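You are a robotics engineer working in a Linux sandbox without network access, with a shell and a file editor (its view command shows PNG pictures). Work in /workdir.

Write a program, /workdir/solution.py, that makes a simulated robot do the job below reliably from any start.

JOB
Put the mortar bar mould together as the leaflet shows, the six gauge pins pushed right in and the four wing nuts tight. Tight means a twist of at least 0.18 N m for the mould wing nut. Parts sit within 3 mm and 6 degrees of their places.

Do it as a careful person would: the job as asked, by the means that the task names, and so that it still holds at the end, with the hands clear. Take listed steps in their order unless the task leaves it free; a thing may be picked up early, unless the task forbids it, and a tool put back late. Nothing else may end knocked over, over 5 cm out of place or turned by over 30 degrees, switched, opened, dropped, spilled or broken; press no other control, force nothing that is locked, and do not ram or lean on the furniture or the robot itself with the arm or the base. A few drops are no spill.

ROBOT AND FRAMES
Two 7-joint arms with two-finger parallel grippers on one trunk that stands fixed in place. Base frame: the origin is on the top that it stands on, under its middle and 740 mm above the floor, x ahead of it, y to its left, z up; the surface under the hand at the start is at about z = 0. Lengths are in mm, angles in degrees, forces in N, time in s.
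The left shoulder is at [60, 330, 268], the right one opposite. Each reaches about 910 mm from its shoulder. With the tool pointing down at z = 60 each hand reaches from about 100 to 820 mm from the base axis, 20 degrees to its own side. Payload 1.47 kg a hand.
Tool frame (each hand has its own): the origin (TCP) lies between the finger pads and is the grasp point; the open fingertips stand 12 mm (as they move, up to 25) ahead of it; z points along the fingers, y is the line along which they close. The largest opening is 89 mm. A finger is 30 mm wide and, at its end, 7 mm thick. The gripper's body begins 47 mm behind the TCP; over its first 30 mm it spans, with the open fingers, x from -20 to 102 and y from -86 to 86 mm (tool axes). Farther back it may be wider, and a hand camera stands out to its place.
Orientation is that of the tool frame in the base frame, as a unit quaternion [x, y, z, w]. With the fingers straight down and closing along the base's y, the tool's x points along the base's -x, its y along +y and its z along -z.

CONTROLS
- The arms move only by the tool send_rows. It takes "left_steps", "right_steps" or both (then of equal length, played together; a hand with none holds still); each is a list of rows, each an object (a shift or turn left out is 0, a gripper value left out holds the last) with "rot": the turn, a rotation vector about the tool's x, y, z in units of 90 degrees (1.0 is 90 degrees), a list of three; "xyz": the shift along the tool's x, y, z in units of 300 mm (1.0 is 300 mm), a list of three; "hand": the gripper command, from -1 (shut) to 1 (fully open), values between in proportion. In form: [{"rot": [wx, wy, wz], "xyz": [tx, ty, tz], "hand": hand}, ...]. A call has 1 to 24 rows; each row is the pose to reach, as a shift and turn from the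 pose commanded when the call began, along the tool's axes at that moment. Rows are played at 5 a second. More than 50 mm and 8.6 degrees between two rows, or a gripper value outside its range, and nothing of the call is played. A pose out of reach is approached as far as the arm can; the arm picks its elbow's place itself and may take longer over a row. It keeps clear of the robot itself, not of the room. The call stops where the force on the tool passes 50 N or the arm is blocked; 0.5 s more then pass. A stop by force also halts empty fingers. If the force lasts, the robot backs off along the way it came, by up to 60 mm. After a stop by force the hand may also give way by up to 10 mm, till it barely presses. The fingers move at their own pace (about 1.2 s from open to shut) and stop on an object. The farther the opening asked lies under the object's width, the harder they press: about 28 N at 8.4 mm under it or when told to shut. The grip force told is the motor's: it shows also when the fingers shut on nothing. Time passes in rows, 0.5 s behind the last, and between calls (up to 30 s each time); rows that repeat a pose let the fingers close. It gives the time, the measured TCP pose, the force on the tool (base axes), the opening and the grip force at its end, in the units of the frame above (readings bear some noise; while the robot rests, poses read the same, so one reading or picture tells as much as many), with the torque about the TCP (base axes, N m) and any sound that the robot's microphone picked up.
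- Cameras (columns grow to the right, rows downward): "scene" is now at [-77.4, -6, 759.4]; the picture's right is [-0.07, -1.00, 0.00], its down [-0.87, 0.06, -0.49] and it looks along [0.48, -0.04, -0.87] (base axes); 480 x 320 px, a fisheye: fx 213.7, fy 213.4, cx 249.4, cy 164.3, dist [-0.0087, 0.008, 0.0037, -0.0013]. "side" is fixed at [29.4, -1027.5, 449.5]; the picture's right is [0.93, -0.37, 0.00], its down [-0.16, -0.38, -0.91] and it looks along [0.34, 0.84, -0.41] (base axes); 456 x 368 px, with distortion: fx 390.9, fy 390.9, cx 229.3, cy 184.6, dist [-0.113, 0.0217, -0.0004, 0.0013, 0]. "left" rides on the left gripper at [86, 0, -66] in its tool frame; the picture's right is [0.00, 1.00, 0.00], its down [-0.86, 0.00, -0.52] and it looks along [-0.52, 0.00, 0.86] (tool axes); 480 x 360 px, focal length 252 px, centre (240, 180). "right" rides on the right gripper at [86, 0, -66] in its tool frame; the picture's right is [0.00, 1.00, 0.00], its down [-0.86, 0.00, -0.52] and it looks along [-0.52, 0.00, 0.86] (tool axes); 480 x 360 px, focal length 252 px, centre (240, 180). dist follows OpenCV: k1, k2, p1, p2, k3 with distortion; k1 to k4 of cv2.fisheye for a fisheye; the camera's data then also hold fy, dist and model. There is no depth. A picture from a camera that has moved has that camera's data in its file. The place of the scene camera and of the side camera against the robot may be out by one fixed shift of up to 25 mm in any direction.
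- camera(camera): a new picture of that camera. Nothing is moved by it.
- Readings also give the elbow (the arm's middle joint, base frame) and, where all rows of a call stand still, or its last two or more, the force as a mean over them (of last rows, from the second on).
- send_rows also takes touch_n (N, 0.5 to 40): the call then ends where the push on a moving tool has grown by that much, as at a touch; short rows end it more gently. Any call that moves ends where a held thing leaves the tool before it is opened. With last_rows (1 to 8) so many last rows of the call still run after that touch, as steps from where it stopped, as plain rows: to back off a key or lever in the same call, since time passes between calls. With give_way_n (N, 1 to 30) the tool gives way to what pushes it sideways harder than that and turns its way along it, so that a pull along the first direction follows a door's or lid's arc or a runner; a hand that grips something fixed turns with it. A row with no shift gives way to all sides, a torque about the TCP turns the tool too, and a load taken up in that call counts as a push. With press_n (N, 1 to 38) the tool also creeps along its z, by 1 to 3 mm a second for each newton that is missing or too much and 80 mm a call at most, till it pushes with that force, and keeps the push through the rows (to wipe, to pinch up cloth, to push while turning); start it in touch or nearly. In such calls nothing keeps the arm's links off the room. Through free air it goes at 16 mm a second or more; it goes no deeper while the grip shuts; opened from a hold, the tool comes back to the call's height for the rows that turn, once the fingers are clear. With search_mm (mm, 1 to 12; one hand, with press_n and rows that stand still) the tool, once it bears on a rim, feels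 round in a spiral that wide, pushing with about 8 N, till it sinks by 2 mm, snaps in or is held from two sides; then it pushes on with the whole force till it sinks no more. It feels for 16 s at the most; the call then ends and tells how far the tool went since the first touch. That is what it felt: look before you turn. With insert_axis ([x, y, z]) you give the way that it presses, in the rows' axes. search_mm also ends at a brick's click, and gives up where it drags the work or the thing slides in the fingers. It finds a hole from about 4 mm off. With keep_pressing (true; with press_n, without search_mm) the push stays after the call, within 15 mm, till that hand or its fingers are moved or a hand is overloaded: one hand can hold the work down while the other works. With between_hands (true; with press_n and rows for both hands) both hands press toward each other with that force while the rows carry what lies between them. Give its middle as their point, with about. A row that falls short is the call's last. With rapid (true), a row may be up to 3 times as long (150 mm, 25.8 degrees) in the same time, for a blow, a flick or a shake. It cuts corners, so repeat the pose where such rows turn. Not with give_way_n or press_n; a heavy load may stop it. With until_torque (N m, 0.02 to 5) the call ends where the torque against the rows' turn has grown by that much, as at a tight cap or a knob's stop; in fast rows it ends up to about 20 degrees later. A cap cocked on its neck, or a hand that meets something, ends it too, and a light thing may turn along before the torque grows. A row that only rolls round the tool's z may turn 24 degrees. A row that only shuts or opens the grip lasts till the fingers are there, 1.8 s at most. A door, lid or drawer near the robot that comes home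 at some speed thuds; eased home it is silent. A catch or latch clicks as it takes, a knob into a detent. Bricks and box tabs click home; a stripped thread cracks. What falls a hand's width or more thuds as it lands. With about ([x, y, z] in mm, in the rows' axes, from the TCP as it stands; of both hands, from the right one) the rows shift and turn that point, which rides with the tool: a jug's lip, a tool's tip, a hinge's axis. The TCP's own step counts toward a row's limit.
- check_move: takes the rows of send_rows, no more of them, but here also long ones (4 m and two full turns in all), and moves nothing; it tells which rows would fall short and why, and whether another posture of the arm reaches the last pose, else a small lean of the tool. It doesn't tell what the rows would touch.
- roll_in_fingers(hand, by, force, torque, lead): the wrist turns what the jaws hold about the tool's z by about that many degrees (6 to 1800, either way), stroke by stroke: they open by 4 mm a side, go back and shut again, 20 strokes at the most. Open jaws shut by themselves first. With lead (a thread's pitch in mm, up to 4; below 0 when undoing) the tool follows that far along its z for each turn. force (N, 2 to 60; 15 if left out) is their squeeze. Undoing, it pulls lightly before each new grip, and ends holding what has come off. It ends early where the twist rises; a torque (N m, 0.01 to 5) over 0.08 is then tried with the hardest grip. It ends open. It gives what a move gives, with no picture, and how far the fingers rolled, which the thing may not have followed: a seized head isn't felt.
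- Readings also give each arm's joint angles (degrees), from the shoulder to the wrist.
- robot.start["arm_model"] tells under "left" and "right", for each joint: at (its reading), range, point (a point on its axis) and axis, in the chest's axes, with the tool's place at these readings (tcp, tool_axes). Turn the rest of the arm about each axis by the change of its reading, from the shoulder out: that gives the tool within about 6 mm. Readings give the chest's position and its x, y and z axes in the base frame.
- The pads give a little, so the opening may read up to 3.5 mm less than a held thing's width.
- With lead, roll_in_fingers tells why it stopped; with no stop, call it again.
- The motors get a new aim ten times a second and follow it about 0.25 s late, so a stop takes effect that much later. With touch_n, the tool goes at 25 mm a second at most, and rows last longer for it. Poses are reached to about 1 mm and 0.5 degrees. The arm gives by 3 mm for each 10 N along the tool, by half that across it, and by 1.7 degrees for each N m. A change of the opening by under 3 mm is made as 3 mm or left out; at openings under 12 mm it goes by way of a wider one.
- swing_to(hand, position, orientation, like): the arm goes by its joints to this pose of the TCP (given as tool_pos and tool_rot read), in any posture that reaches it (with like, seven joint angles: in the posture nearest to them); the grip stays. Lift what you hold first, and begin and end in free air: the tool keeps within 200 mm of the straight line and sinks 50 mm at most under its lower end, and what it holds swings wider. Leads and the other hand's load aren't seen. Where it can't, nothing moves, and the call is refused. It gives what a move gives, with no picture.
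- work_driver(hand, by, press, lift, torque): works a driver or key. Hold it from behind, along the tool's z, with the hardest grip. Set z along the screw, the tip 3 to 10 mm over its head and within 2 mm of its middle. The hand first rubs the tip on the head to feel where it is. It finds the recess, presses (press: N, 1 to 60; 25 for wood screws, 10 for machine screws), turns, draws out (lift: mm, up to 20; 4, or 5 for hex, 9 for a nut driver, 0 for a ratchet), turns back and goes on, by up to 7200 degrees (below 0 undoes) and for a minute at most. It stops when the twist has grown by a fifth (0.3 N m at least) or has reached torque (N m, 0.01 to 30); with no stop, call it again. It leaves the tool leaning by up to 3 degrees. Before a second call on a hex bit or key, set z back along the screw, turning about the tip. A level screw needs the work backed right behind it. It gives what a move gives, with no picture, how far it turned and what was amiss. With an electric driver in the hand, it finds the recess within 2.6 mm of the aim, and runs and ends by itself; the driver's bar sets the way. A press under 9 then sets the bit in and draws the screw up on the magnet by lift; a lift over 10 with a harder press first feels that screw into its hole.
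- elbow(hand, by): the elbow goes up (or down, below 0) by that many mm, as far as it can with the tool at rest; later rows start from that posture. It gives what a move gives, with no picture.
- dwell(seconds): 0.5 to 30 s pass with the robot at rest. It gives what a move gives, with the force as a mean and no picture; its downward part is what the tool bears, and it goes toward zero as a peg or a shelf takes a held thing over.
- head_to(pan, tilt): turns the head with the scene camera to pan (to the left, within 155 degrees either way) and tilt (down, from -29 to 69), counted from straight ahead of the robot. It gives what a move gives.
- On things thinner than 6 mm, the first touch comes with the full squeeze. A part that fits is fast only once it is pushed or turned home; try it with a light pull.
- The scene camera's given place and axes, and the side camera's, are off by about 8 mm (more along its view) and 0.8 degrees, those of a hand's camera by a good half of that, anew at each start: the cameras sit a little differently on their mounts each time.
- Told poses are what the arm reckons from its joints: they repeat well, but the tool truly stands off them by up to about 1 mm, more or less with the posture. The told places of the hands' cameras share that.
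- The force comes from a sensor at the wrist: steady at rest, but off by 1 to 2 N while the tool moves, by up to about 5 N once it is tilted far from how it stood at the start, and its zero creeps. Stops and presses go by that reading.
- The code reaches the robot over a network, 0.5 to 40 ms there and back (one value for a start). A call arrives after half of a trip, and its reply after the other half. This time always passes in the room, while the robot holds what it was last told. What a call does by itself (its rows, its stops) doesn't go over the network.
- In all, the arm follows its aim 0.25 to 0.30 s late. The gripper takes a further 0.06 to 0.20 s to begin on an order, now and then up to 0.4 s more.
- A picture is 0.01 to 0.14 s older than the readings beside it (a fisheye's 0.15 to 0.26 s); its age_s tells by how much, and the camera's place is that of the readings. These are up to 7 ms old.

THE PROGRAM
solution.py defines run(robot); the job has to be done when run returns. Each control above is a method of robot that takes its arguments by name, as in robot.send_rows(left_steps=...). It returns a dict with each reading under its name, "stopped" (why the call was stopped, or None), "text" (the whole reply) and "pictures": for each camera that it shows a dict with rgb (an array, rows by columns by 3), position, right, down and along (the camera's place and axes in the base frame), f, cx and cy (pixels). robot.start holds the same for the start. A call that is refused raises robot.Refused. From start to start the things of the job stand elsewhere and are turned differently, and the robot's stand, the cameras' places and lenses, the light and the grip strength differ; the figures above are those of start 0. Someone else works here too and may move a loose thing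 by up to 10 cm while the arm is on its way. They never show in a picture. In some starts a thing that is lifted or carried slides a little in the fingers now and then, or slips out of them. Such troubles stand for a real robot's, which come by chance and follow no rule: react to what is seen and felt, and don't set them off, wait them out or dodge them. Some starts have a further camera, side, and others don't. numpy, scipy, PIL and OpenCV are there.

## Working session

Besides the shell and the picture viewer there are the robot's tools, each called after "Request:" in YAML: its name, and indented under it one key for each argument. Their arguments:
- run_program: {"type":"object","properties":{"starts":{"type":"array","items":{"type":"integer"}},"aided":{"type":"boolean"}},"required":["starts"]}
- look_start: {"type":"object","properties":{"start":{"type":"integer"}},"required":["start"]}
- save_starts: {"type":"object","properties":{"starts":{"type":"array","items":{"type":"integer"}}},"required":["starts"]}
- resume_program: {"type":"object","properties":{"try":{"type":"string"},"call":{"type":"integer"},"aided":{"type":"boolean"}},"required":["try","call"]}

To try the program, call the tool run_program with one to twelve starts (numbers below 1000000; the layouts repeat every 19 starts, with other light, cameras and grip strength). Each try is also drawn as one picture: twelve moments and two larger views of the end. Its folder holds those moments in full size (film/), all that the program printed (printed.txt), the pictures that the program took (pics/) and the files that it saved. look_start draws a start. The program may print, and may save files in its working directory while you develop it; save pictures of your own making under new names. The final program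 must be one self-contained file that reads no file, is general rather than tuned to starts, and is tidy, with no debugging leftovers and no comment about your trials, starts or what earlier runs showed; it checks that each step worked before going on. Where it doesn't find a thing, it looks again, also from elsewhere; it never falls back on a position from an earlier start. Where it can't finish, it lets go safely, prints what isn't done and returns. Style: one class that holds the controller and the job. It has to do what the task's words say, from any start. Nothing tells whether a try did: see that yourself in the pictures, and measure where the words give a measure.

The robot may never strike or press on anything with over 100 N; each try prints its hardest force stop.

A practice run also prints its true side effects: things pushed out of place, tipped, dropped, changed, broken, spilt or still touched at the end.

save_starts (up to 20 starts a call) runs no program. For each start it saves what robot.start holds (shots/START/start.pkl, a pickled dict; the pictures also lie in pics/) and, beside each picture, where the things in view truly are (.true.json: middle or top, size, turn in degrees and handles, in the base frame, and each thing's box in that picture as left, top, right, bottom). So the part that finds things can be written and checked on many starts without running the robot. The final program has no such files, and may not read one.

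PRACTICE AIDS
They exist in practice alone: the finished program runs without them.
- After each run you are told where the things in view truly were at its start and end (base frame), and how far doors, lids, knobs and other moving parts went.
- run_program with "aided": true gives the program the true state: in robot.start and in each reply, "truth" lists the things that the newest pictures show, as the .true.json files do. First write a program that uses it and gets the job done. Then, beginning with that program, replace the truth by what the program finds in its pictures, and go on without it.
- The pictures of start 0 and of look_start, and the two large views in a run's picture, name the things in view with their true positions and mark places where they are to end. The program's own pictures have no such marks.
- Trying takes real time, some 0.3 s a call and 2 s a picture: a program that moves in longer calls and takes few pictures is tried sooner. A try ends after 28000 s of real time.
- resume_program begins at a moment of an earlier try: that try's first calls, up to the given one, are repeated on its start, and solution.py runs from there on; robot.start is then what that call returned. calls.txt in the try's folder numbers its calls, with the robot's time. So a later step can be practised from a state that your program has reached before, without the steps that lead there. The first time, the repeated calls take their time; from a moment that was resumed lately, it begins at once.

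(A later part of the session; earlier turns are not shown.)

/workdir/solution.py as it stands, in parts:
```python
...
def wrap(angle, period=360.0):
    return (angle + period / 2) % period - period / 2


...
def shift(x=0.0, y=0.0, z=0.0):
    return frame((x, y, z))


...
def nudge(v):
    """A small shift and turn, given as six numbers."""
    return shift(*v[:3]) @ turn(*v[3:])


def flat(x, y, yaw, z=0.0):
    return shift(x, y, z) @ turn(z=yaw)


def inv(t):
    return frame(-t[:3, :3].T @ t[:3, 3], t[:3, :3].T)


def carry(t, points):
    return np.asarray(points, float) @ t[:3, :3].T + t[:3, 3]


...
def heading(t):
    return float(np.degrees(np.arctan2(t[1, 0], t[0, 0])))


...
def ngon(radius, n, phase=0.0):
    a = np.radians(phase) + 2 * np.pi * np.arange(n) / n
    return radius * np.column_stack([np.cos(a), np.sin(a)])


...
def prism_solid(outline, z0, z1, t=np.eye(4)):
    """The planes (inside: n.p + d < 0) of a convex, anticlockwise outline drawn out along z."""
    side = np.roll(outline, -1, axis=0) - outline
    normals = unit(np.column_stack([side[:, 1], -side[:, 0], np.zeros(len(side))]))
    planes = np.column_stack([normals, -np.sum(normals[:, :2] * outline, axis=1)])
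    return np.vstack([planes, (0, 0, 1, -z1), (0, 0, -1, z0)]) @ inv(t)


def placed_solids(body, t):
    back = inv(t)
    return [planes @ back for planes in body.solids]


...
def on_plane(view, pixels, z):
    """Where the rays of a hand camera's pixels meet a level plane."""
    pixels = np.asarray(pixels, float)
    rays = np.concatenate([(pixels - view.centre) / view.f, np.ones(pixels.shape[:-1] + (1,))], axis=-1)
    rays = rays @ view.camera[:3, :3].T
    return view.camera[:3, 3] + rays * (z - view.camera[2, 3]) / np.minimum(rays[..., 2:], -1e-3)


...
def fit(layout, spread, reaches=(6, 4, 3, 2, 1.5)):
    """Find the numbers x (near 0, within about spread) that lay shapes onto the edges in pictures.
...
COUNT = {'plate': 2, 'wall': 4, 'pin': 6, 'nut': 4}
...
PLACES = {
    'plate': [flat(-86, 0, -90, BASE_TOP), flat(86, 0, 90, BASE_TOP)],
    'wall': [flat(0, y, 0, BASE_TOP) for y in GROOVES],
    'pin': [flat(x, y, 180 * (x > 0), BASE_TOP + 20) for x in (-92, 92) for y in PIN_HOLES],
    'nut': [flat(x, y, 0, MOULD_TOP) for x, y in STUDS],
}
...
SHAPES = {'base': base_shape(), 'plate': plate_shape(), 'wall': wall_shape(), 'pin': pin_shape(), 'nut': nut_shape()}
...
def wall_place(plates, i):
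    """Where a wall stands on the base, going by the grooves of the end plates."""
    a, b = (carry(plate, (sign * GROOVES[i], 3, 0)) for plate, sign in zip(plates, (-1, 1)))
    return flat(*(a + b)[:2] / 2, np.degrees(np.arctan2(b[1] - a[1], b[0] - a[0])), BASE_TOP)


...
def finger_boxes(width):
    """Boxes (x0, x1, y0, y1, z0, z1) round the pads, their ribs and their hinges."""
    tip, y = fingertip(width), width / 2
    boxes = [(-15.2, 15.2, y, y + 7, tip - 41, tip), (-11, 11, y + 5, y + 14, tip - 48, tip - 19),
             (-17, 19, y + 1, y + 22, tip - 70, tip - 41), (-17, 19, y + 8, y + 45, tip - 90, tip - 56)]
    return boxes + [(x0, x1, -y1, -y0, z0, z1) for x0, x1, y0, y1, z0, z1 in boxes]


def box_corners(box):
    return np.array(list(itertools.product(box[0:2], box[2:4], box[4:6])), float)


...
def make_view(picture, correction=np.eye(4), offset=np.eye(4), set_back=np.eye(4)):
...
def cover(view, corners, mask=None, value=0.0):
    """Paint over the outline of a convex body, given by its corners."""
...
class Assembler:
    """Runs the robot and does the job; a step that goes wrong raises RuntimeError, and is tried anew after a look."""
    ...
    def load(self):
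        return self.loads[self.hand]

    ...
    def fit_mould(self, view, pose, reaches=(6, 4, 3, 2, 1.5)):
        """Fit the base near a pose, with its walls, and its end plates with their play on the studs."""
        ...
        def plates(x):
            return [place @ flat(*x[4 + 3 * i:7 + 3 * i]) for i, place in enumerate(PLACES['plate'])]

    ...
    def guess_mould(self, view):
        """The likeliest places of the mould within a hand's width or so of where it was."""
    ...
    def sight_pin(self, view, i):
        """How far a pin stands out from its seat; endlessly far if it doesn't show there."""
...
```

```bash
cd /workdir; sed -n '/    def __init__/,/    def /p' solution.py; sed -n 2615,2720p solution.py; cat dev/z_dev.py | head -120
```

```text
    def __init__(self, robot):
        self.robot, self.now, self.hand = robot, robot.start, HANDS[0]
        chest = frame(self.now['chest position'], np.array(self.now['chest axes']).T)
        self.arms = {hand: arm_from(robot.start['arm_model'][hand], chest) for hand in HANDS}
        self.offsets = {hand: np.eye(4) for hand in HANDS}
        self.skew = dict(self.offsets)
        self.aims = {hand: self.tool(hand) for hand in HANDS}
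        self.mounts = {hand: np.eye(4) for hand in HANDS}
        self.set_backs = {hand: self.set_back(hand) for hand in HANDS}
        self.loads = {hand: None for hand in HANDS}
        self.tints = {hand: (0.3, 5.0) for hand in HANDS}
        self.failed = {hand: [] for hand in HANDS}
        self.base = self.home = self.leaflet = self.stray = None
        self.base_lost, self.roomy, self.pulls, self.margin = False, set(), 0, 0.0
        self.loose, self.leads, self.vain, self.spills, self.barren, self.hunts = [], [], [], [], [], 0
        self.fitted = {kind: set() for kind in COUNT}
        self.plates, self.tight, self.inspected = list(PLACES['plate']), set(), set()
        self.dice = np.random.default_rng(0)

    # ------------------------------------------------------------ readings and plain moves

    @property
    def aim(self):
        return (heading(inv(start) @ self.tool()) + 60) % 360 - 60 if stopped else to

    def twist(self):
        return self.reading('wrist_torque')[2]

    def screw_down(self, start, angle):
        """Half turns with the hub between the pads till the nut bears, then small steps till it is tight."""
        bearing, unloaded = False, []
        for _ in range(22):
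            unloaded.append(self.twist())
            if abs(self.jaws(0) - 12) > 2.5:
                raise RuntimeError('the nut was not caught')
            if not bearing and angle < 180:
                angle = self.roll(start, angle, 180, until_torque=0.15)
                bearing = angle != 180
            for _ in range(int(min(205 - angle, 70) / 5) if bearing else 0):
                angle = self.roll(start, angle, angle + 5, step=1.3)
                if self.twist() - np.mean(unloaded) > TIGHT:
                    self.jaws(NUT_CLEAR)
                    return
            bearing = self.twist() - np.mean(unloaded) > 0.12
            self.jaws(NUT_CLEAR)
            if angle > 160:
                angle = self.roll(start, angle, angle - 180)
        raise RuntimeError('the nut does not get tight')

    def feel_wings(self):
        """How high the nut that was just turned stands, by a touch on its wings."""
        above = shift(z=30) @ self.aim
        self.move(above, step=10)
        self.jaws(0)
        self.glide(shift(z=-19) @ above, step=1.5, touch_n=3)
        height = self.tool()[2, 3] - fingertip(0)
        self.move(shift(z=50) @ above)
        return height

    def tighten(self, i):
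        plan = self.plan_turning(i)
        if not np.isfinite(plan.cost):
            raise RuntimeError('no room to turn the nut')
        self.use(plan.hand)
        self.jaws(NUT_CLEAR)
        self.travel(plan.joints, HOVER @ self.seat('nut', i) @ turn(z=plan.yaw) @ TURNING)
        for angle in (0, 90, 180):
            if angle:
                self.roll(self.aim, 0, 90)
            view = self.look()
            self.sight_mould(view)
            nut = self.sight_nut(view, i)
            if nut is not None:
                break
        else:
            self.strike_off('nut', i)
        start = self.seat('nut', i) @ turn(z=plan.yaw) @ TURNING
        angle = self.roll(HOVER @ start, angle, (heading(start) - heading(nut) + 15) % 180 - 15)
        self.move(shift(z=25) @ start @ turn(z=angle), step=25)
        self.move(start @ turn(z=angle), step=5, touch_n=6)
        self.screw_down(start, angle)
        if abs(self.feel_wings() - MOULD_TOP - BOXES['nut'][5]) > 3:
            raise RuntimeError('the nut is not down on the plate')
        self.tight.add(i)
        if len(self.tight) == COUNT['nut']:
            self.inspected.clear()
        return True

    # ------------------------------------------------------------ the job

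    def recover(self):
        """After a mishap, get the hand straight up into free air."""
        for _ in range(3):
            spheres = self.bulk(self.reading('width'), self.load)
            floor = max(TRAVEL_FLOOR, self.stray.top if self.stray else 0)
            rise = floor + 15 - (carry(self.tool(), spheres[:, :3])[:, 2] - spheres[:, 3]).min()
            if self.load is None and rise > 0:
                self.jaws(min(self.reading('width') + 12, WIDE))
            if rise <= 0 or not self.glide(shift(z=rise + 1) @ self.aim, step=5, touch_n=20):
                return
            if self.load:
                self.lose(self.load.kind, self.tool())
                self.let_go()

    def persist(self, step, *arguments, tries=4):
        """Repeat a step till it tells that it is done, getting clear and looking again after each mishap."""
        upset = False
        for _ in range(tries):
            try:
                if upset:
                    self.recover()
                if self.base_lost:
                    self.find_mould()
                upset = False
                if step(*arguments) is not False:
                    return
            except (RuntimeError, ValueError, LookupError, cv2.error, self.robot.Refused) as mishap:
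                self.note(mishap)
                upset = True
        raise RuntimeError(f'{step.__name__} did not succeed')

    @staticmethod
    def note(mishap):
        print('Trying again:', mishap)

    def ready_hand(self, hand):
        self.use(hand)
        self.calibrate()


import pickle, time, os, copy, traceback
np.set_printoptions(precision=2,suppress=True,linewidth=200)
NAMES={'plate':'end plate','wall':'mould wall','pin':'gauge pin','nut':'mould wing nut'}
class Spy:
    "logs pictures, states and truth for offline work"
    def __init__(s,robot):
        s.r=robot; s.Refused=robot.Refused; s.start=robot.start; s.truth=robot.start.get('truth'); s.job=None; s.n=0; s.T=time.time(); s.calls=0; s.f=open('trace.txt','w')
    def __getattr__(s,name):
        def call(**k):
            s.calls+=1
            try: o=getattr(s.r,name)(**k)
            except s.r.Refused as e:
                print(s.calls,name,'REFUSED',e,np.round(k.get('like',[])),np.round(k.get('position',[])),file=s.f,flush=True); raise
            j=s.job
            if name=='camera':
                s.truth=o.get('truth'); s.n+=1
                where=[f.name for f in traceback.extract_stack() if f.name not in('call','look','<module>')][-3:]
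                pickle.dump(dict(picture=o['pictures'][k['camera']],camera=k['camera'],truth=s.truth,state=j.snapshot(),where=where,call=s.calls),open(f'v{s.n:03d}.pkl','wb'))
                print(s.calls,'camera',k['camera'],f'v{s.n:03d}',where,file=s.f,flush=True)
            elif name!='check_move':
                h=j.hand; extra=[l for l in o['text'].split('\n') if (':' not in l[:26] or l.startswith(('sound','heard'))) and 'joints allow' not in l and not l.startswith('stopped')]
                print(s.calls,name,h,len(k.get(h+'_steps',[])),{a:b for a,b in k.items() if a in('touch_n','press_n','search_mm','until_torque','give_way_n')},'t',o['t'],o[h+'_tool_pos'],'F',o[h+'_ft_force'],'T',o[h+'_wrist_torque'],'w',o[h+'_width'],o[h+'_grip_force'],'q',np.round(o[h+'_joint angles']).astype(int).tolist(),(o['stopped'] or '')[:90],extra or '',('DEV',np.round(np.subtract(o[h+'_joint angles'],k['like'])).astype(int).tolist()) if 'like' in k and np.abs(np.subtract(o[h+'_joint angles'],k['like'])).max()>4 else '',file=s.f,flush=True)
            return o
        return call
class Dev(Assembler):
    def snapshot(s):
        d={k:v for k,v in vars(s).items() if k not in('robot','now','dice') and not callable(v)}
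        d['now']={k:v for k,v in s.now.items() if k not in('pictures','truth')}
        return d
    def say(s,*a):
        print('   #',*a,f"[{s.robot.calls} t={s.now['t']} real={time.time()-s.robot.T:.0f}]",file=s.robot.f,flush=True)
    def truth(s,kind,spot):
        L=[t for t in s.robot.truth or [] if t['name']==NAMES.get(kind,'mould base')]
        if L:
            t=min(L,key=lambda t:np.linalg.norm(np.array(t['centre'])-spot)); return np.array(t['centre']),t['yaw'],t['tilt']
    def err(s,kind,pose):
        t=s.truth(kind,middle(kind,pose) if kind in BOXES else pose[:3,3])
        if t is None: return 'unseen'
        m=middle(kind,pose) if kind in BOXES else pose[:3,3]
        return f"err{np.round(m-t[0],1)} yaw{wrap(heading(pose)-t[1]-90*(kind=='plate'),180):.1f} tilt{t[2]}"
    def sight_load(s,view,fresh=False):
        g=s.load.grip
        try: r=super().sight_load(view,fresh)
        except RuntimeError as m: s.say(m); raise
        d=s.load.grip; p=np.array([s.load.pad[0],0,s.load.pad[1]]); e=d@inv(g)
        print('   # load',s.load.kind,f'{r.score:.2f}',r.count,'ASTRAY '+str(r.x.round(1)) if s.load.astray else '','same' if d is g else np.append(carry(e,p)-p,rotvec(e)).round(1),s.err(s.load.kind,view.tool@d),file=s.robot.f,flush=True); return r
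    def fit_mould(s,view,pose,*a):
        r=super().fit_mould(view,pose,*a); print('   # mould',f'{r.score:.2f}',r.count,r.x.round(2),s.err('base',r.base),file=s.robot.f,flush=True); return r
    def note(s,m):
        print('   # MISHAP',repr(m)[:150],[f.name for f in traceback.extract_tb(m.__traceback__)][3:],file=s.robot.f,flush=True)
        if not isinstance(m,RuntimeError): traceback.print_exc(file=s.robot.f)
    def advance(s):
        st=s.next_step(); r=super().advance(); print('   # STEP',st[0].__name__,st[1:],r,s.now['t'],file=s.robot.f,flush=True); return r
    def pick_up(s,p):
        print('   # PICK',p.hand,stance(p.part),p.part.spot.round(),p.hold.pitch,p.hold.opening,p.hold.final,round(p.cost,1),file=s.robot.f,flush=True); return super().pick_up(p)
    def set_aside(s):
        s.say('ASIDE',s.load.stance,s.load.astray,s.load.tries); return super().set_aside()
    def drag(s,p):
        s.say('DRAG',p.part.kind); return super().drag(p)
    def feel_wings(s):
        r=super().feel_wings(); s.say('wings',round(r,1)); return r
    def plan_pull(s):
        r=super().plan_pull()
        if r: s.say('PULL',r.hand,r.stud,r.way.round(),(r.end[:2,3]-s.base[:2,3]).round(),round(heading(inv(s.base)@r.end)),r.cramped)
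        return r
    def find_mould(s):
        s.fit_mould=lambda *a:Assembler.fit_mould(s,*a)
        try: super().find_mould()
        finally: del s.fit_mould
        s.say('FOUND',s.base[:2,3].round(1),round(heading(s.base),1),s.err('base',s.base))
    def retrieve(s,p):
        s.say('RETRIEVE',p.kind,stance(p),p.spot.round(),p.misses); return super().retrieve(p)
    def plan_retrieval(s,p):
        r=super().plan_retrieval(p); s.say('HOW',p.spot.round(),round(p.area),r.hand,r.hold.pitch,r.hold.opening,inv(r.hold.grip)[:3,3].round(),round(heading(inv(r.hold.grip))),'pinch' if r.way is None else ('rake' if r.hold.raking else 'push',r.way[:2].round().tolist()),round(r.cost,1)); return r
    def sight_stray(s):
        k=s.stray.kind; p=super().sight_stray(); s.say('STRAY',k,carry(inv(s.base),middle(k,p)).round(),'up',p[2,:3].round(2),s.err(k,p)); return p
    def plan_rescue(s,k,p):
        r=super().plan_rescue(k,p)
        if r is None: return
        o=r.hold; s.say('HOW',r.hand,'edges' if o.width==40 else 'faces',o.pitch,o.opening,carry(inv(o.grip),(o.pad[0],0,o.pad[1])).round(),round(r.cost,1)); return r
    def plan_shove(s,k,p):
        r=super().plan_shove(k,p); s.say('HOW shove',r and (r.hand,r.hold.pitch,'rake' if r.hold.raking else 'push',r.way[:2].round().tolist(),round(r.cost,1))); return r
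    def level_bar(s,seat):
        r=super().level_bar(seat); print('   # height',round(r,1),file=s.robot.f); return r
    def sight_nut(s,v,i):
        r=super().sight_nut(v,i); print('   # nut',i,*(('UNSEEN',) if r is None else (r[2,3].round(1),s.err('nut',r))),file=s.robot.f); return r
    def sight_wall(s,v,i):
        r=super().sight_wall(v,i); print('   # wall',i,round(r,2),'UNSEEN'*(r<.6),file=s.robot.f); return r
    def sight_pin(s,v,i):
        r=super().sight_pin(v,i); print('   # pin',i,round(r,1),s.err('pin',s.seat('pin',i)),file=s.robot.f); return r
def resumed(robot,path):
    spy=Spy(robot); j=Dev.__new__(Dev); vars(j).update(pickle.load(open('/workdir/runs/'+path+'.pkl','rb'))['state']); [vars(j).setdefault(*kv) for kv in dict(stray=None,vain=[],home=j.base,roomy={k for k in COUNT if j.fitted[k]},pulls=0,margin=0.,spills=[j.base[:3,3]] if j.base is not None else [],barren=[],hunts=0,set_backs={h:np.eye(4) for h in HANDS},tints={h:(.3,5.) for h in HANDS}).items()]; [vars(p).setdefault("odd",bool(getattr(p,"floor",0))) for p in j.loose]; j.stray and vars(j.stray).setdefault('last',getattr(j.stray,'guesses',[])); j.robot=spy; spy.job=j; j.dice=np.random.default_rng(0); j.now=robot.start; j.skew=dict(j.offsets); j.aims={h:j.tool(h) for h in HANDS}; return j
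def tell(j,w=''):
    print(w,j.reading('tool_pos'),'F',j.reading('ft_force'),'T',j.reading('wrist_torque'),'w',j.reading('width'),(j.now['stopped'] or '')[:230])
def true(j,kind):
    j.look(); p=j.tool()[:3,3]; L=[t for t in j.robot.truth if t['name']==NAMES[kind]]
    if L: t=min(L,key=lambda t:np.linalg.norm(np.array(t['centre'])-p)); print('   truth',t['centre'],t['yaw'],t['tilt'],t.get('foot_top_z'))
```

```bash
cd /workdir; sed -n 1724,1731p solution.py; sed -n 1977,2000p solution.py; sed -n 1612,1625p solution.py; cat > /tmp/t1.py <<'E'
import pickle,glob,numpy as np,os,sys
sys.path.insert(0,'/workdir')
import solution as S
np.set_printoptions(precision=1,suppress=True,linewidth=200)
class U(pickle.Unpickler):
    def find_class(s,m,n):
        try: return super().find_class(m,n)
        except Exception: return getattr(S,n)
for d in sorted(glob.glob('/workdir/runs/04[5-8]_*')+glob.glob('/workdir/runs/05[0-2]_*')):
    fs=sorted(glob.glob(d+'/v*.pkl'))
    if not fs: continue
    o=U(open(fs[-1],'rb')).load()
    if not o['truth'] or len(o['state']['tight'])<4: continue
    seen={}
    for f in fs[-4:]:
        o=U(open(f,'rb')).load()
        if len(o['state']['tight'])<4: continue
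        b=[t for t in o['truth'] if t['name']=='mould base']
        if not b: continue
        b=b[0]; c=np.array(b['centre']); yaw=S.heading(o['state']['base'])
        yaw=yaw+S.wrap(b['yaw']-yaw,90)
        B=S.flat(c[0],c[1],yaw)
        for t in o['truth']:
            p=S.carry(S.inv(B),np.array(t['centre'],float))
            if t['name']=='gauge pin': seen[('pin',int(np.sign(p[0])),int(round(p[1]/50)))]=abs(p[0])-88
            if t['name']=='end plate': seen[('plate',int(np.sign(p[0])))]=abs(p[0])-86
    print(os.path.basename(d),'pins',np.array([v for k,v in sorted(seen.items()) if k[0]=='pin']),'plates',np.array([v for k,v in sorted(seen.items()) if k[0]=='plate']))
E
python3 /tmp/t1.py
```

```text
    def seat(self, kind, i):
        """Where a part belongs, going by the base and the end plates as they were last seen."""
        if kind == 'wall':
            return self.base @ wall_place(self.plates, i)
        if kind == 'pin':
            return self.base @ self.plates[i // 3] @ inv(PLACES['plate'][i // 3]) @ PLACES[kind][i]
        return self.base @ PLACES[kind][i]

    def fit_mould(self, view, pose, reaches=(6, 4, 3, 2, 1.5)):
        """Fit the base near a pose, with its walls, and its end plates with their play on the studs."""
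        level = shift(z=-pose[2, 3]) @ pose
        start = inv(view.camera) @ level
        things = [(SHAPES[part.kind], inv(view.camera) @ part.pose) for part in self.loose]
        things += [(SHAPES['pin'], start @ PLACES['pin'][i]) for i in self.fitted['pin']]
        others = [planes for thing in things for planes in placed_solids(*thing)]
        others += [prism_solid(ngon(19, 8), 0, 28, start @ PLACES['nut'][i]) for i in self.fitted['nut']]

        def plates(x):
            return [place @ flat(*x[4 + 3 * i:7 + 3 * i]) for i, place in enumerate(PLACES['plate'])]

        def layout(x):
            base = start @ flat(*x[:4])
            bodies = [(SHAPES['base'], base)] + [(SHAPES['plate'], base @ plates(x)[i]) for i in self.fitted['plate']]
            bodies += [(WALL_TOP, base @ wall_place(plates(x), i)) for i in self.fitted['wall']]
            solids = [placed_solids(*body) for body in bodies]
            return [(view, *body, others + sum(solids[1:k] + solids[k + 1:], []), False)
                    for k, body in enumerate(bodies)]

        result = fit(layout, (4, 4, 2, 0.4) + (0.3, 0.3, 0.15) * 2, reaches)
        result.base, result.plates = level @ flat(*result.x[:4]), plates(result.x)
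        return result

    def find_base(self, view):
        """Find the bare base anywhere in a picture that shows most of it."""
        rough = spot_base(view, self.base[:3, 3])
        if rough is None:
            return None
        fits = []
        for quarter in range(4):
            pose = rough @ turn(z=90 * quarter)
            if abs(wrap(heading(pose) - heading(self.base))) <= 90:
                fits.append(fit_level(view, SHAPES['base'], pose, pose[:3, 3], [], (10, 10, 5, 0.5),
                                      (9, 6, 4, 3, 2, 1.5)))
        best = max(fits, key=lambda found: found.score)
        return best if best.score > 0.5 else None

045_start19 pins [-0.1  0.8 -0.1 -0.1  0.1  0.1] plates [-0.2 -1. ]
045_start21 pins [ 0.6  0.3 -0.  -0.   0.1  0.4] plates [ 0.1 -0.9]
045_start34 pins [ 0.2  0.4  1.3 -0.2  0.4 -1.2] plates [ 0.3 -1.1]
045_start35 pins [-0.1  0.4  1.1 -0.3 -0.2 -0.1] plates [-0.4 -1. ]
045_start36 pins [-0.2  0.2 -0.4  0.5  1.1 -0.2] plates [-0.8  0.1]
045_start37 pins [-0.4 -0.3 -0.2 -0.2  0.8  0.7] plates [-1.4 -0.3]
048_start57 pins [ 1.1  1.9  1.  -0.1 -0.2  0.9] plates [-0.2 -0.2]
048_start58 pins [0. 0. 0. 0. 0. 0.] plates [-1.  0.]
048_start60 pins [-0.1 -0.2  0.8 -0.1 -0.2 -0.1] plates [-0.2 -0.2]
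048_start63 pins [-0.2  0.1  1.3  0.3  0.1 -0.2] plates [ 0.1 -0.9]
048_start64 pins [0.1 0.  0.3 0.5 0.6 1.1] plates [0.1 0.4]
048_start65 pins [-0.3  0.1 -0.6  1.5  1.1  0.7] plates [-0.9  0. ]
```

```bash
cd /workdir; cat > /tmp/t2.py <<'E'
import glob,json,os,sys,numpy as np,cv2
from PIL import Image
from multiprocessing import Pool
sys.path.insert(0,'/workdir')
import solution as S
np.set_printoptions(precision=1,suppress=True,linewidth=200)
def load(p):
    d=json.load(open(p[:-3]+'json')); d['rgb']=np.array(Image.open(p).convert('RGB'))
    v=S.make_view(d); v.width=60
    dark=None
    for box in S.finger_boxes(S.WIDE): S.cover(v,S.carry(v.tool,S.box_corners(np.add(box,(-1,1)*3))))
    return v
def job():
    j=S.Assembler.__new__(S.Assembler); j.loose=[]; j.fitted={k:set(range(n)) for k,n in S.COUNT.items()}; j.plates=list(S.PLACES['plate']); return j
def find(j,v):
    g=S.on_plane(v,np.array([[240.,120.]]),32)[0]
    res=[]
    for yaw in (0,60,120):
        j.base=S.flat(g[0],g[1],yaw)
        res+=[j.fit_mould(v,p) for p in j.guess_mould(v)]
    f=max(res,key=lambda r:r.evidence)
    f=max((j.fit_mould(v,f.base@S.shift(*s)) for s in [(0,0),(12,0),(-12,0),(0,10),(0,-10),(0,50),(0,-50)]),key=lambda r:r.evidence)
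    return f
def one(s):
    fs=sorted(glob.glob(f'/workdir/runs/053_start{s}/pics/*.png'),key=lambda p:int(os.path.basename(p).split('_')[0]))
    n=[int(os.path.basename(p).split('_')[0]) for p in fs]
    k=len(fs)-1
    while n[k]-n[k-1]<10:k-=1
    fs=fs[k:]; j=job(); f=find(j,load(fs[0])); base=f.base; out=[f'== {s} base {base[:2,3]} {S.heading(base):.0f} score {f.score:.2f}']
    for p in fs[1:]:
        v=load(p); r=j.fit_mould(v,base); r=j.fit_mould(v,r.base); j.base,j.plates=r.base,r.plates
        side=int(S.carry(S.inv(r.base),v.camera[:3,3])[0]>0)
        o=np.array([j.sight_pin(v,i) for i in range(3*side,3*side+3)])
        pl=abs(r.plates[side][0,3])-86
        out.append(f'  {os.path.basename(p)} score {r.score:.2f} side {side} gap to plate {o} plate {pl:.1f} off nominal {o+pl}')
    return '\n'.join(out)
if __name__=='__main__':
    with Pool(5) as P:
        for t in P.map(one,range(83,93)): print(t)
E
OMP_NUM_THREADS=1 python3 /tmp/t2.py
```

```text
== 83 base [347.1 -49. ] 15 score 0.83
  966_right.png score 0.23 side 0 gap to plate [inf inf inf] plate -0.2 off nominal [inf inf inf]
  969_right.png score 0.34 side 1 gap to plate [inf inf inf] plate 0.0 off nominal [inf inf inf]
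== 84 base [328.8 -54.2] 92 score 0.82
  1128_left.png score 0.81 side 0 gap to plate [-0.3  1.5 -0.4] plate -0.3 off nominal [-0.6  1.1 -0.7]
  1131_left.png score 0.52 side 1 gap to plate [-0.   1.2  1.2] plate -0.3 off nominal [-0.3  0.9  0.9]
== 85 base [466.8 -16.7] 0 score 0.93
  1087_left.png score 0.79 side 1 gap to plate [0.4 0.1 0.9] plate -0.2 off nominal [ 0.2 -0.1  0.7]
  1090_left.png score 0.86 side 0 gap to plate [ 0.3  0.  -0.2] plate -0.4 off nominal [-0.1 -0.4 -0.7]
== 86 base [315.6 237.8] -1 score 0.86
  1154_right.png score 0.54 side 0 gap to plate [12.8 12.4 11.9] plate 0.1 off nominal [12.8 12.5 12. ]
  1157_right.png score 0.97 side 1 gap to plate [-0.   0.1  1.4] plate -0.5 off nominal [-0.6 -0.4  0.9]
== 87 base [ 375.6 -222.7] 125 score 0.91
  928_right.png score 0.71 side 1 gap to plate [ 0.6 -0.3 -0.2] plate -0.1 off nominal [ 0.4 -0.4 -0.3]
  931_right.png score 0.83 side 0 gap to plate [-0.2 -0.3 -0.3] plate -0.7 off nominal [-0.9 -1.  -1. ]
== 88 base [315.5 174.2] 130 score 0.91
  1051_right.png score 0.85 side 0 gap to plate [1.5 1.3 0.1] plate -0.2 off nominal [ 1.3  1.1 -0.2]
  1054_right.png score 0.80 side 1 gap to plate [0.4 0.1 0.5] plate -0.3 off nominal [ 0.1 -0.2  0.2]
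== 89 base [342.2   0.3] 85 score 0.91
  957_right.png score 0.98 side 0 gap to plate [-0.1  0.4  0.4] plate -0.3 off nominal [-0.4  0.1  0.1]
  960_right.png score 0.85 side 1 gap to plate [0.6 1.6 0.1] plate -0.2 off nominal [ 0.4  1.5 -0.1]
  963_right.png score 0.88 side 1 gap to plate [0.6 1.4 0.3] plate -0.2 off nominal [0.4 1.2 0.2]
  966_right.png score 0.82 side 1 gap to plate [0.6 0.5 0.1] plate -0.2 off nominal [ 0.4  0.3 -0.1]
== 90 base [340.4 -15.8] 0 score 0.75
  992_left.png score 0.68 side 1 gap to plate [-0.3 -0.5  1.2] plate 0.2 off nominal [-0.1 -0.2  1.5]
  995_left.png score 0.71 side 1 gap to plate [0.2 0.7 1.4] plate 0.1 off nominal [0.2 0.7 1.5]
  998_left.png score 0.69 side 1 gap to plate [-0.6 -0.7  0.6] plate -0.1 off nominal [-0.6 -0.7  0.6]
  1001_left.png score 0.60 side 0 gap to plate [-0.6 -0.3 -0.5] plate -1.0 off nominal [-1.7 -1.4 -1.5]
== 91 base [ 389.4 -202.4] 135 score 0.45
  950_right.png score 0.35 side 0 gap to plate [-0.1  0.   inf] plate 0.4 off nominal [0.3 0.4 inf]
  953_right.png score 0.58 side 1 gap to plate [ inf  0.2 -0.1] plate -0.1 off nominal [ inf  0.1 -0.3]
== 92 base [ 376.2 -131. ] 127 score 0.42
  944_left.png score 0.40 side 1 gap to plate [1.3 0.7 0.8] plate -0.6 off nominal [0.7 0.1 0.2]
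  947_left.png score 0.28 side 0 gap to plate [0.9 inf inf] plate 1.3 off nominal [2.3 inf inf]
```

```bash
cd /workdir; sed -n 223,250p solution.py; cat > /tmp/t3.py <<'E'
import sys; sys.path.insert(0,'/tmp')
from t2 import *
import itertools
def free_fit(v,base,plates,reaches):
    start=S.inv(v.camera)@base
    def pl(x): return [p@S.flat(*x[6+3*i:9+3*i]) for i,p in enumerate(S.PLACES['plate'])]
    def layout(x):
        b=start@S.nudge(x[:6])
        others=[q for P in S.PLACES['pin'] for q in S.placed_solids(S.SHAPES['pin'],b@P)]+[S.prism_solid(S.ngon(19,8),0,28,b@P) for P in S.PLACES['nut']]
        bodies=[(S.SHAPES['base'],b)]+[(S.SHAPES['plate'],b@p) for p in pl(x)]+[(S.WALL_TOP,b@S.wall_place(pl(x),i)) for i in range(4)]
        so=[S.placed_solids(*q) for q in bodies]
        return [(v,*q,others+sum(so[1:k]+so[k+1:],[]),False) for k,q in enumerate(bodies)]
    r=S.fit(layout,(4,4,4,1,1,2)+(.3,.3,.15)*2,reaches); r.base=base@S.nudge(r.x[:6]); r.plates=pl(r.x); return r
def best(v,base):
    r=max((free_fit(v,base@S.shift(x,y),None,(6,4,3,2,1.5)) for x in(-12,-6,0,6,12) for y in(-10,-5,0,5,10)),key=lambda r:r.evidence)
    return free_fit(v,r.base,None,(2,1.5))
def one(s):
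    fs=sorted(glob.glob(f'/workdir/runs/053_start{s}/pics/*.png'),key=lambda p:int(os.path.basename(p).split('_')[0]))
    n=[int(os.path.basename(p).split('_')[0]) for p in fs]
    k=len(fs)-1
    while n[k]-n[k-1]<10:k-=1
    fs=fs[k:]; j=job(); v=load(fs[0]); f=best(v,find(j,v).base); base=S.flat(*f.base[:2,3],S.heading(f.base)); out=[f'== {s} base {base[:2,3]} {S.heading(base):.0f} score {f.score:.2f}']
    for p in fs[1:]:
        v=load(p); r=best(v,base); j.base,j.plates=r.base,r.plates
        side=int(S.carry(S.inv(r.base),v.camera[:3,3])[0]>0)
        o=np.array([j.sight_pin(v,i) for i in range(3*side,3*side+3)])
        pl=abs(r.plates[side][0,3])-86
        out.append(f'  {os.path.basename(p)} score {r.score:.2f} side {side} gap to plate {o} plate {pl:.1f}')
    return '\n'.join(out)
if __name__=='__main__':
    with Pool(5) as P:
        for t in P.map(one,range(83,93)): print(t)
E
time OMP_NUM_THREADS=1 python3 /tmp/t3.py
```

```text
def fit(layout, spread, reaches=(6, 4, 3, 2, 1.5)):
    """Find the numbers x (near 0, within about spread) that lay shapes onto the edges in pictures.

    layout(x) lists (view, shape, its frame as seen from the camera, solids in the way, is it the hand itself).
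    """
    spread = np.asarray(spread, float)
    x = np.zeros(len(spread))
    for reach in reaches:
        items = layout(x)
        moved = [layout(x + 0.02 * step) for step in np.eye(len(x))]
        jacobian, miss, weight = [], [], []
        for i, (view, body, local, blockers, own) in enumerate(items):
            edges = seen_edges(view, body, local, blockers, own)
            found, contrast = find_edges(view, edges, reach)
            columns = [project(view, carry(m[i][2], edges.points), np.eye(4)) - edges.pixels for m in moved]
            jacobian.append(np.sum(np.array(columns) * edges.across, axis=2).T / 0.02)
            miss.append(found)
            weight.append(np.clip((contrast - 1.5) / 6, 0, 1))
        jacobian, miss, weight = np.vstack(jacobian), np.concatenate(miss), np.concatenate(weight)
        step = np.zeros(len(x))
        for scale in (1.0, 0.6, 0.4, 0.3):
            w = weight / (1 + ((miss - jacobian @ step) / (scale * reach)) ** 2) ** 2
            normal = jacobian.T @ (jacobian * w[:, None]) + np.diag(1 / spread ** 2)
            step = np.linalg.solve(normal, jacobian.T @ (w * miss) - x / spread ** 2)
        x = x + step
    support = float(np.sum(weight * (np.abs(miss - jacobian @ step) < 0.9)))
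    return Bag(x=x, count=len(miss), evidence=support - 0.4 * len(miss), score=support / max(len(miss), 10))

== 83 base [347.3 -49.6] 15 score 0.93
  966_right.png score 0.87 side 0 gap to plate [-0.2 -0.1  0.7] plate 0.0
  969_right.png score 0.99 side 1 gap to plate [0.1 0.6 0. ] plate -0.2
== 84 base [329.  -54.8] 92 score 0.90
  1128_left.png score 0.89 side 0 gap to plate [-0.4  1.2 -0.6] plate -0.2
  1131_left.png score 0.85 side 1 gap to plate [-0.2  0.8  0.9] plate -0.1
== 85 base [466.8 -16.6] 0 score 0.96
  1087_left.png score 0.85 side 1 gap to plate [ 0.3 -0.   0.8] plate -0.2
  1090_left.png score 0.96 side 0 gap to plate [ 0.  -0.2 -0.4] plate -0.2
== 86 base [315.4 237.6] -1 score 0.85
  1154_right.png score 0.85 side 0 gap to plate [ 1.   0.7 -0. ] plate -0.1
  1157_right.png score 0.95 side 1 gap to plate [-0.4  0.1  1.2] plate -0.2
== 87 base [ 375.7 -222.7] 125 score 0.97
  928_right.png score 0.96 side 1 gap to plate [ 0.6 -0.2  0.1] plate -0.1
  931_right.png score 0.91 side 0 gap to plate [-0.1 -0.2 -0.1] plate -0.3
== 88 base [315.7 174.1] 130 score 0.91
  1051_right.png score 0.98 side 0 gap to plate [ 1.3  1.  -0.1] plate -0.1
  1054_right.png score 0.84 side 1 gap to plate [ 0.2 -0.1  0.3] plate -0.2
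== 89 base [342.2   0.3] 85 score 0.91
  957_right.png score 0.98 side 0 gap to plate [-0.1  0.4  0.3] plate -0.2
  960_right.png score 0.85 side 1 gap to plate [0.5 1.6 0.1] plate -0.0
  963_right.png score 0.87 side 1 gap to plate [0.5 1.4 0.2] plate -0.1
  966_right.png score 0.82 side 1 gap to plate [ 0.6  0.4 -0.2] plate -0.0
== 90 base [340.8 -15. ] 0 score 0.95
  992_left.png score 0.99 side 1 gap to plate [0.2 0.3 1.5] plate 0.1
  995_left.png score 0.99 side 1 gap to plate [0.7 1.5 0.6] plate -0.1
  998_left.png score 1.00 side 1 gap to plate [-0.3 -0.3  1.4] plate -0.1
  1001_left.png score 0.83 side 0 gap to plate [-0.2  0.2 -0.1] plate -0.1
== 91 base [ 393.9 -194.5] 135 score 0.94
  950_right.png score 0.92 side 0 gap to plate [-0.3  0.1 -0.6] plate -0.3
  953_right.png score 0.97 side 1 gap to plate [0.7 0.7 0.3] plate -0.3
== 92 base [ 376.  -130.7] 127 score 0.88
  944_left.png score 0.88 side 1 gap to plate [ 0.6 -0.1  0.9] plate -0.2
  947_left.png score 0.92 side 0 gap to plate [ 0.2 -0.4  0.2] plate -0.3
real	3m26.054s
user	6m20.440s
sys	0m23.536s
```

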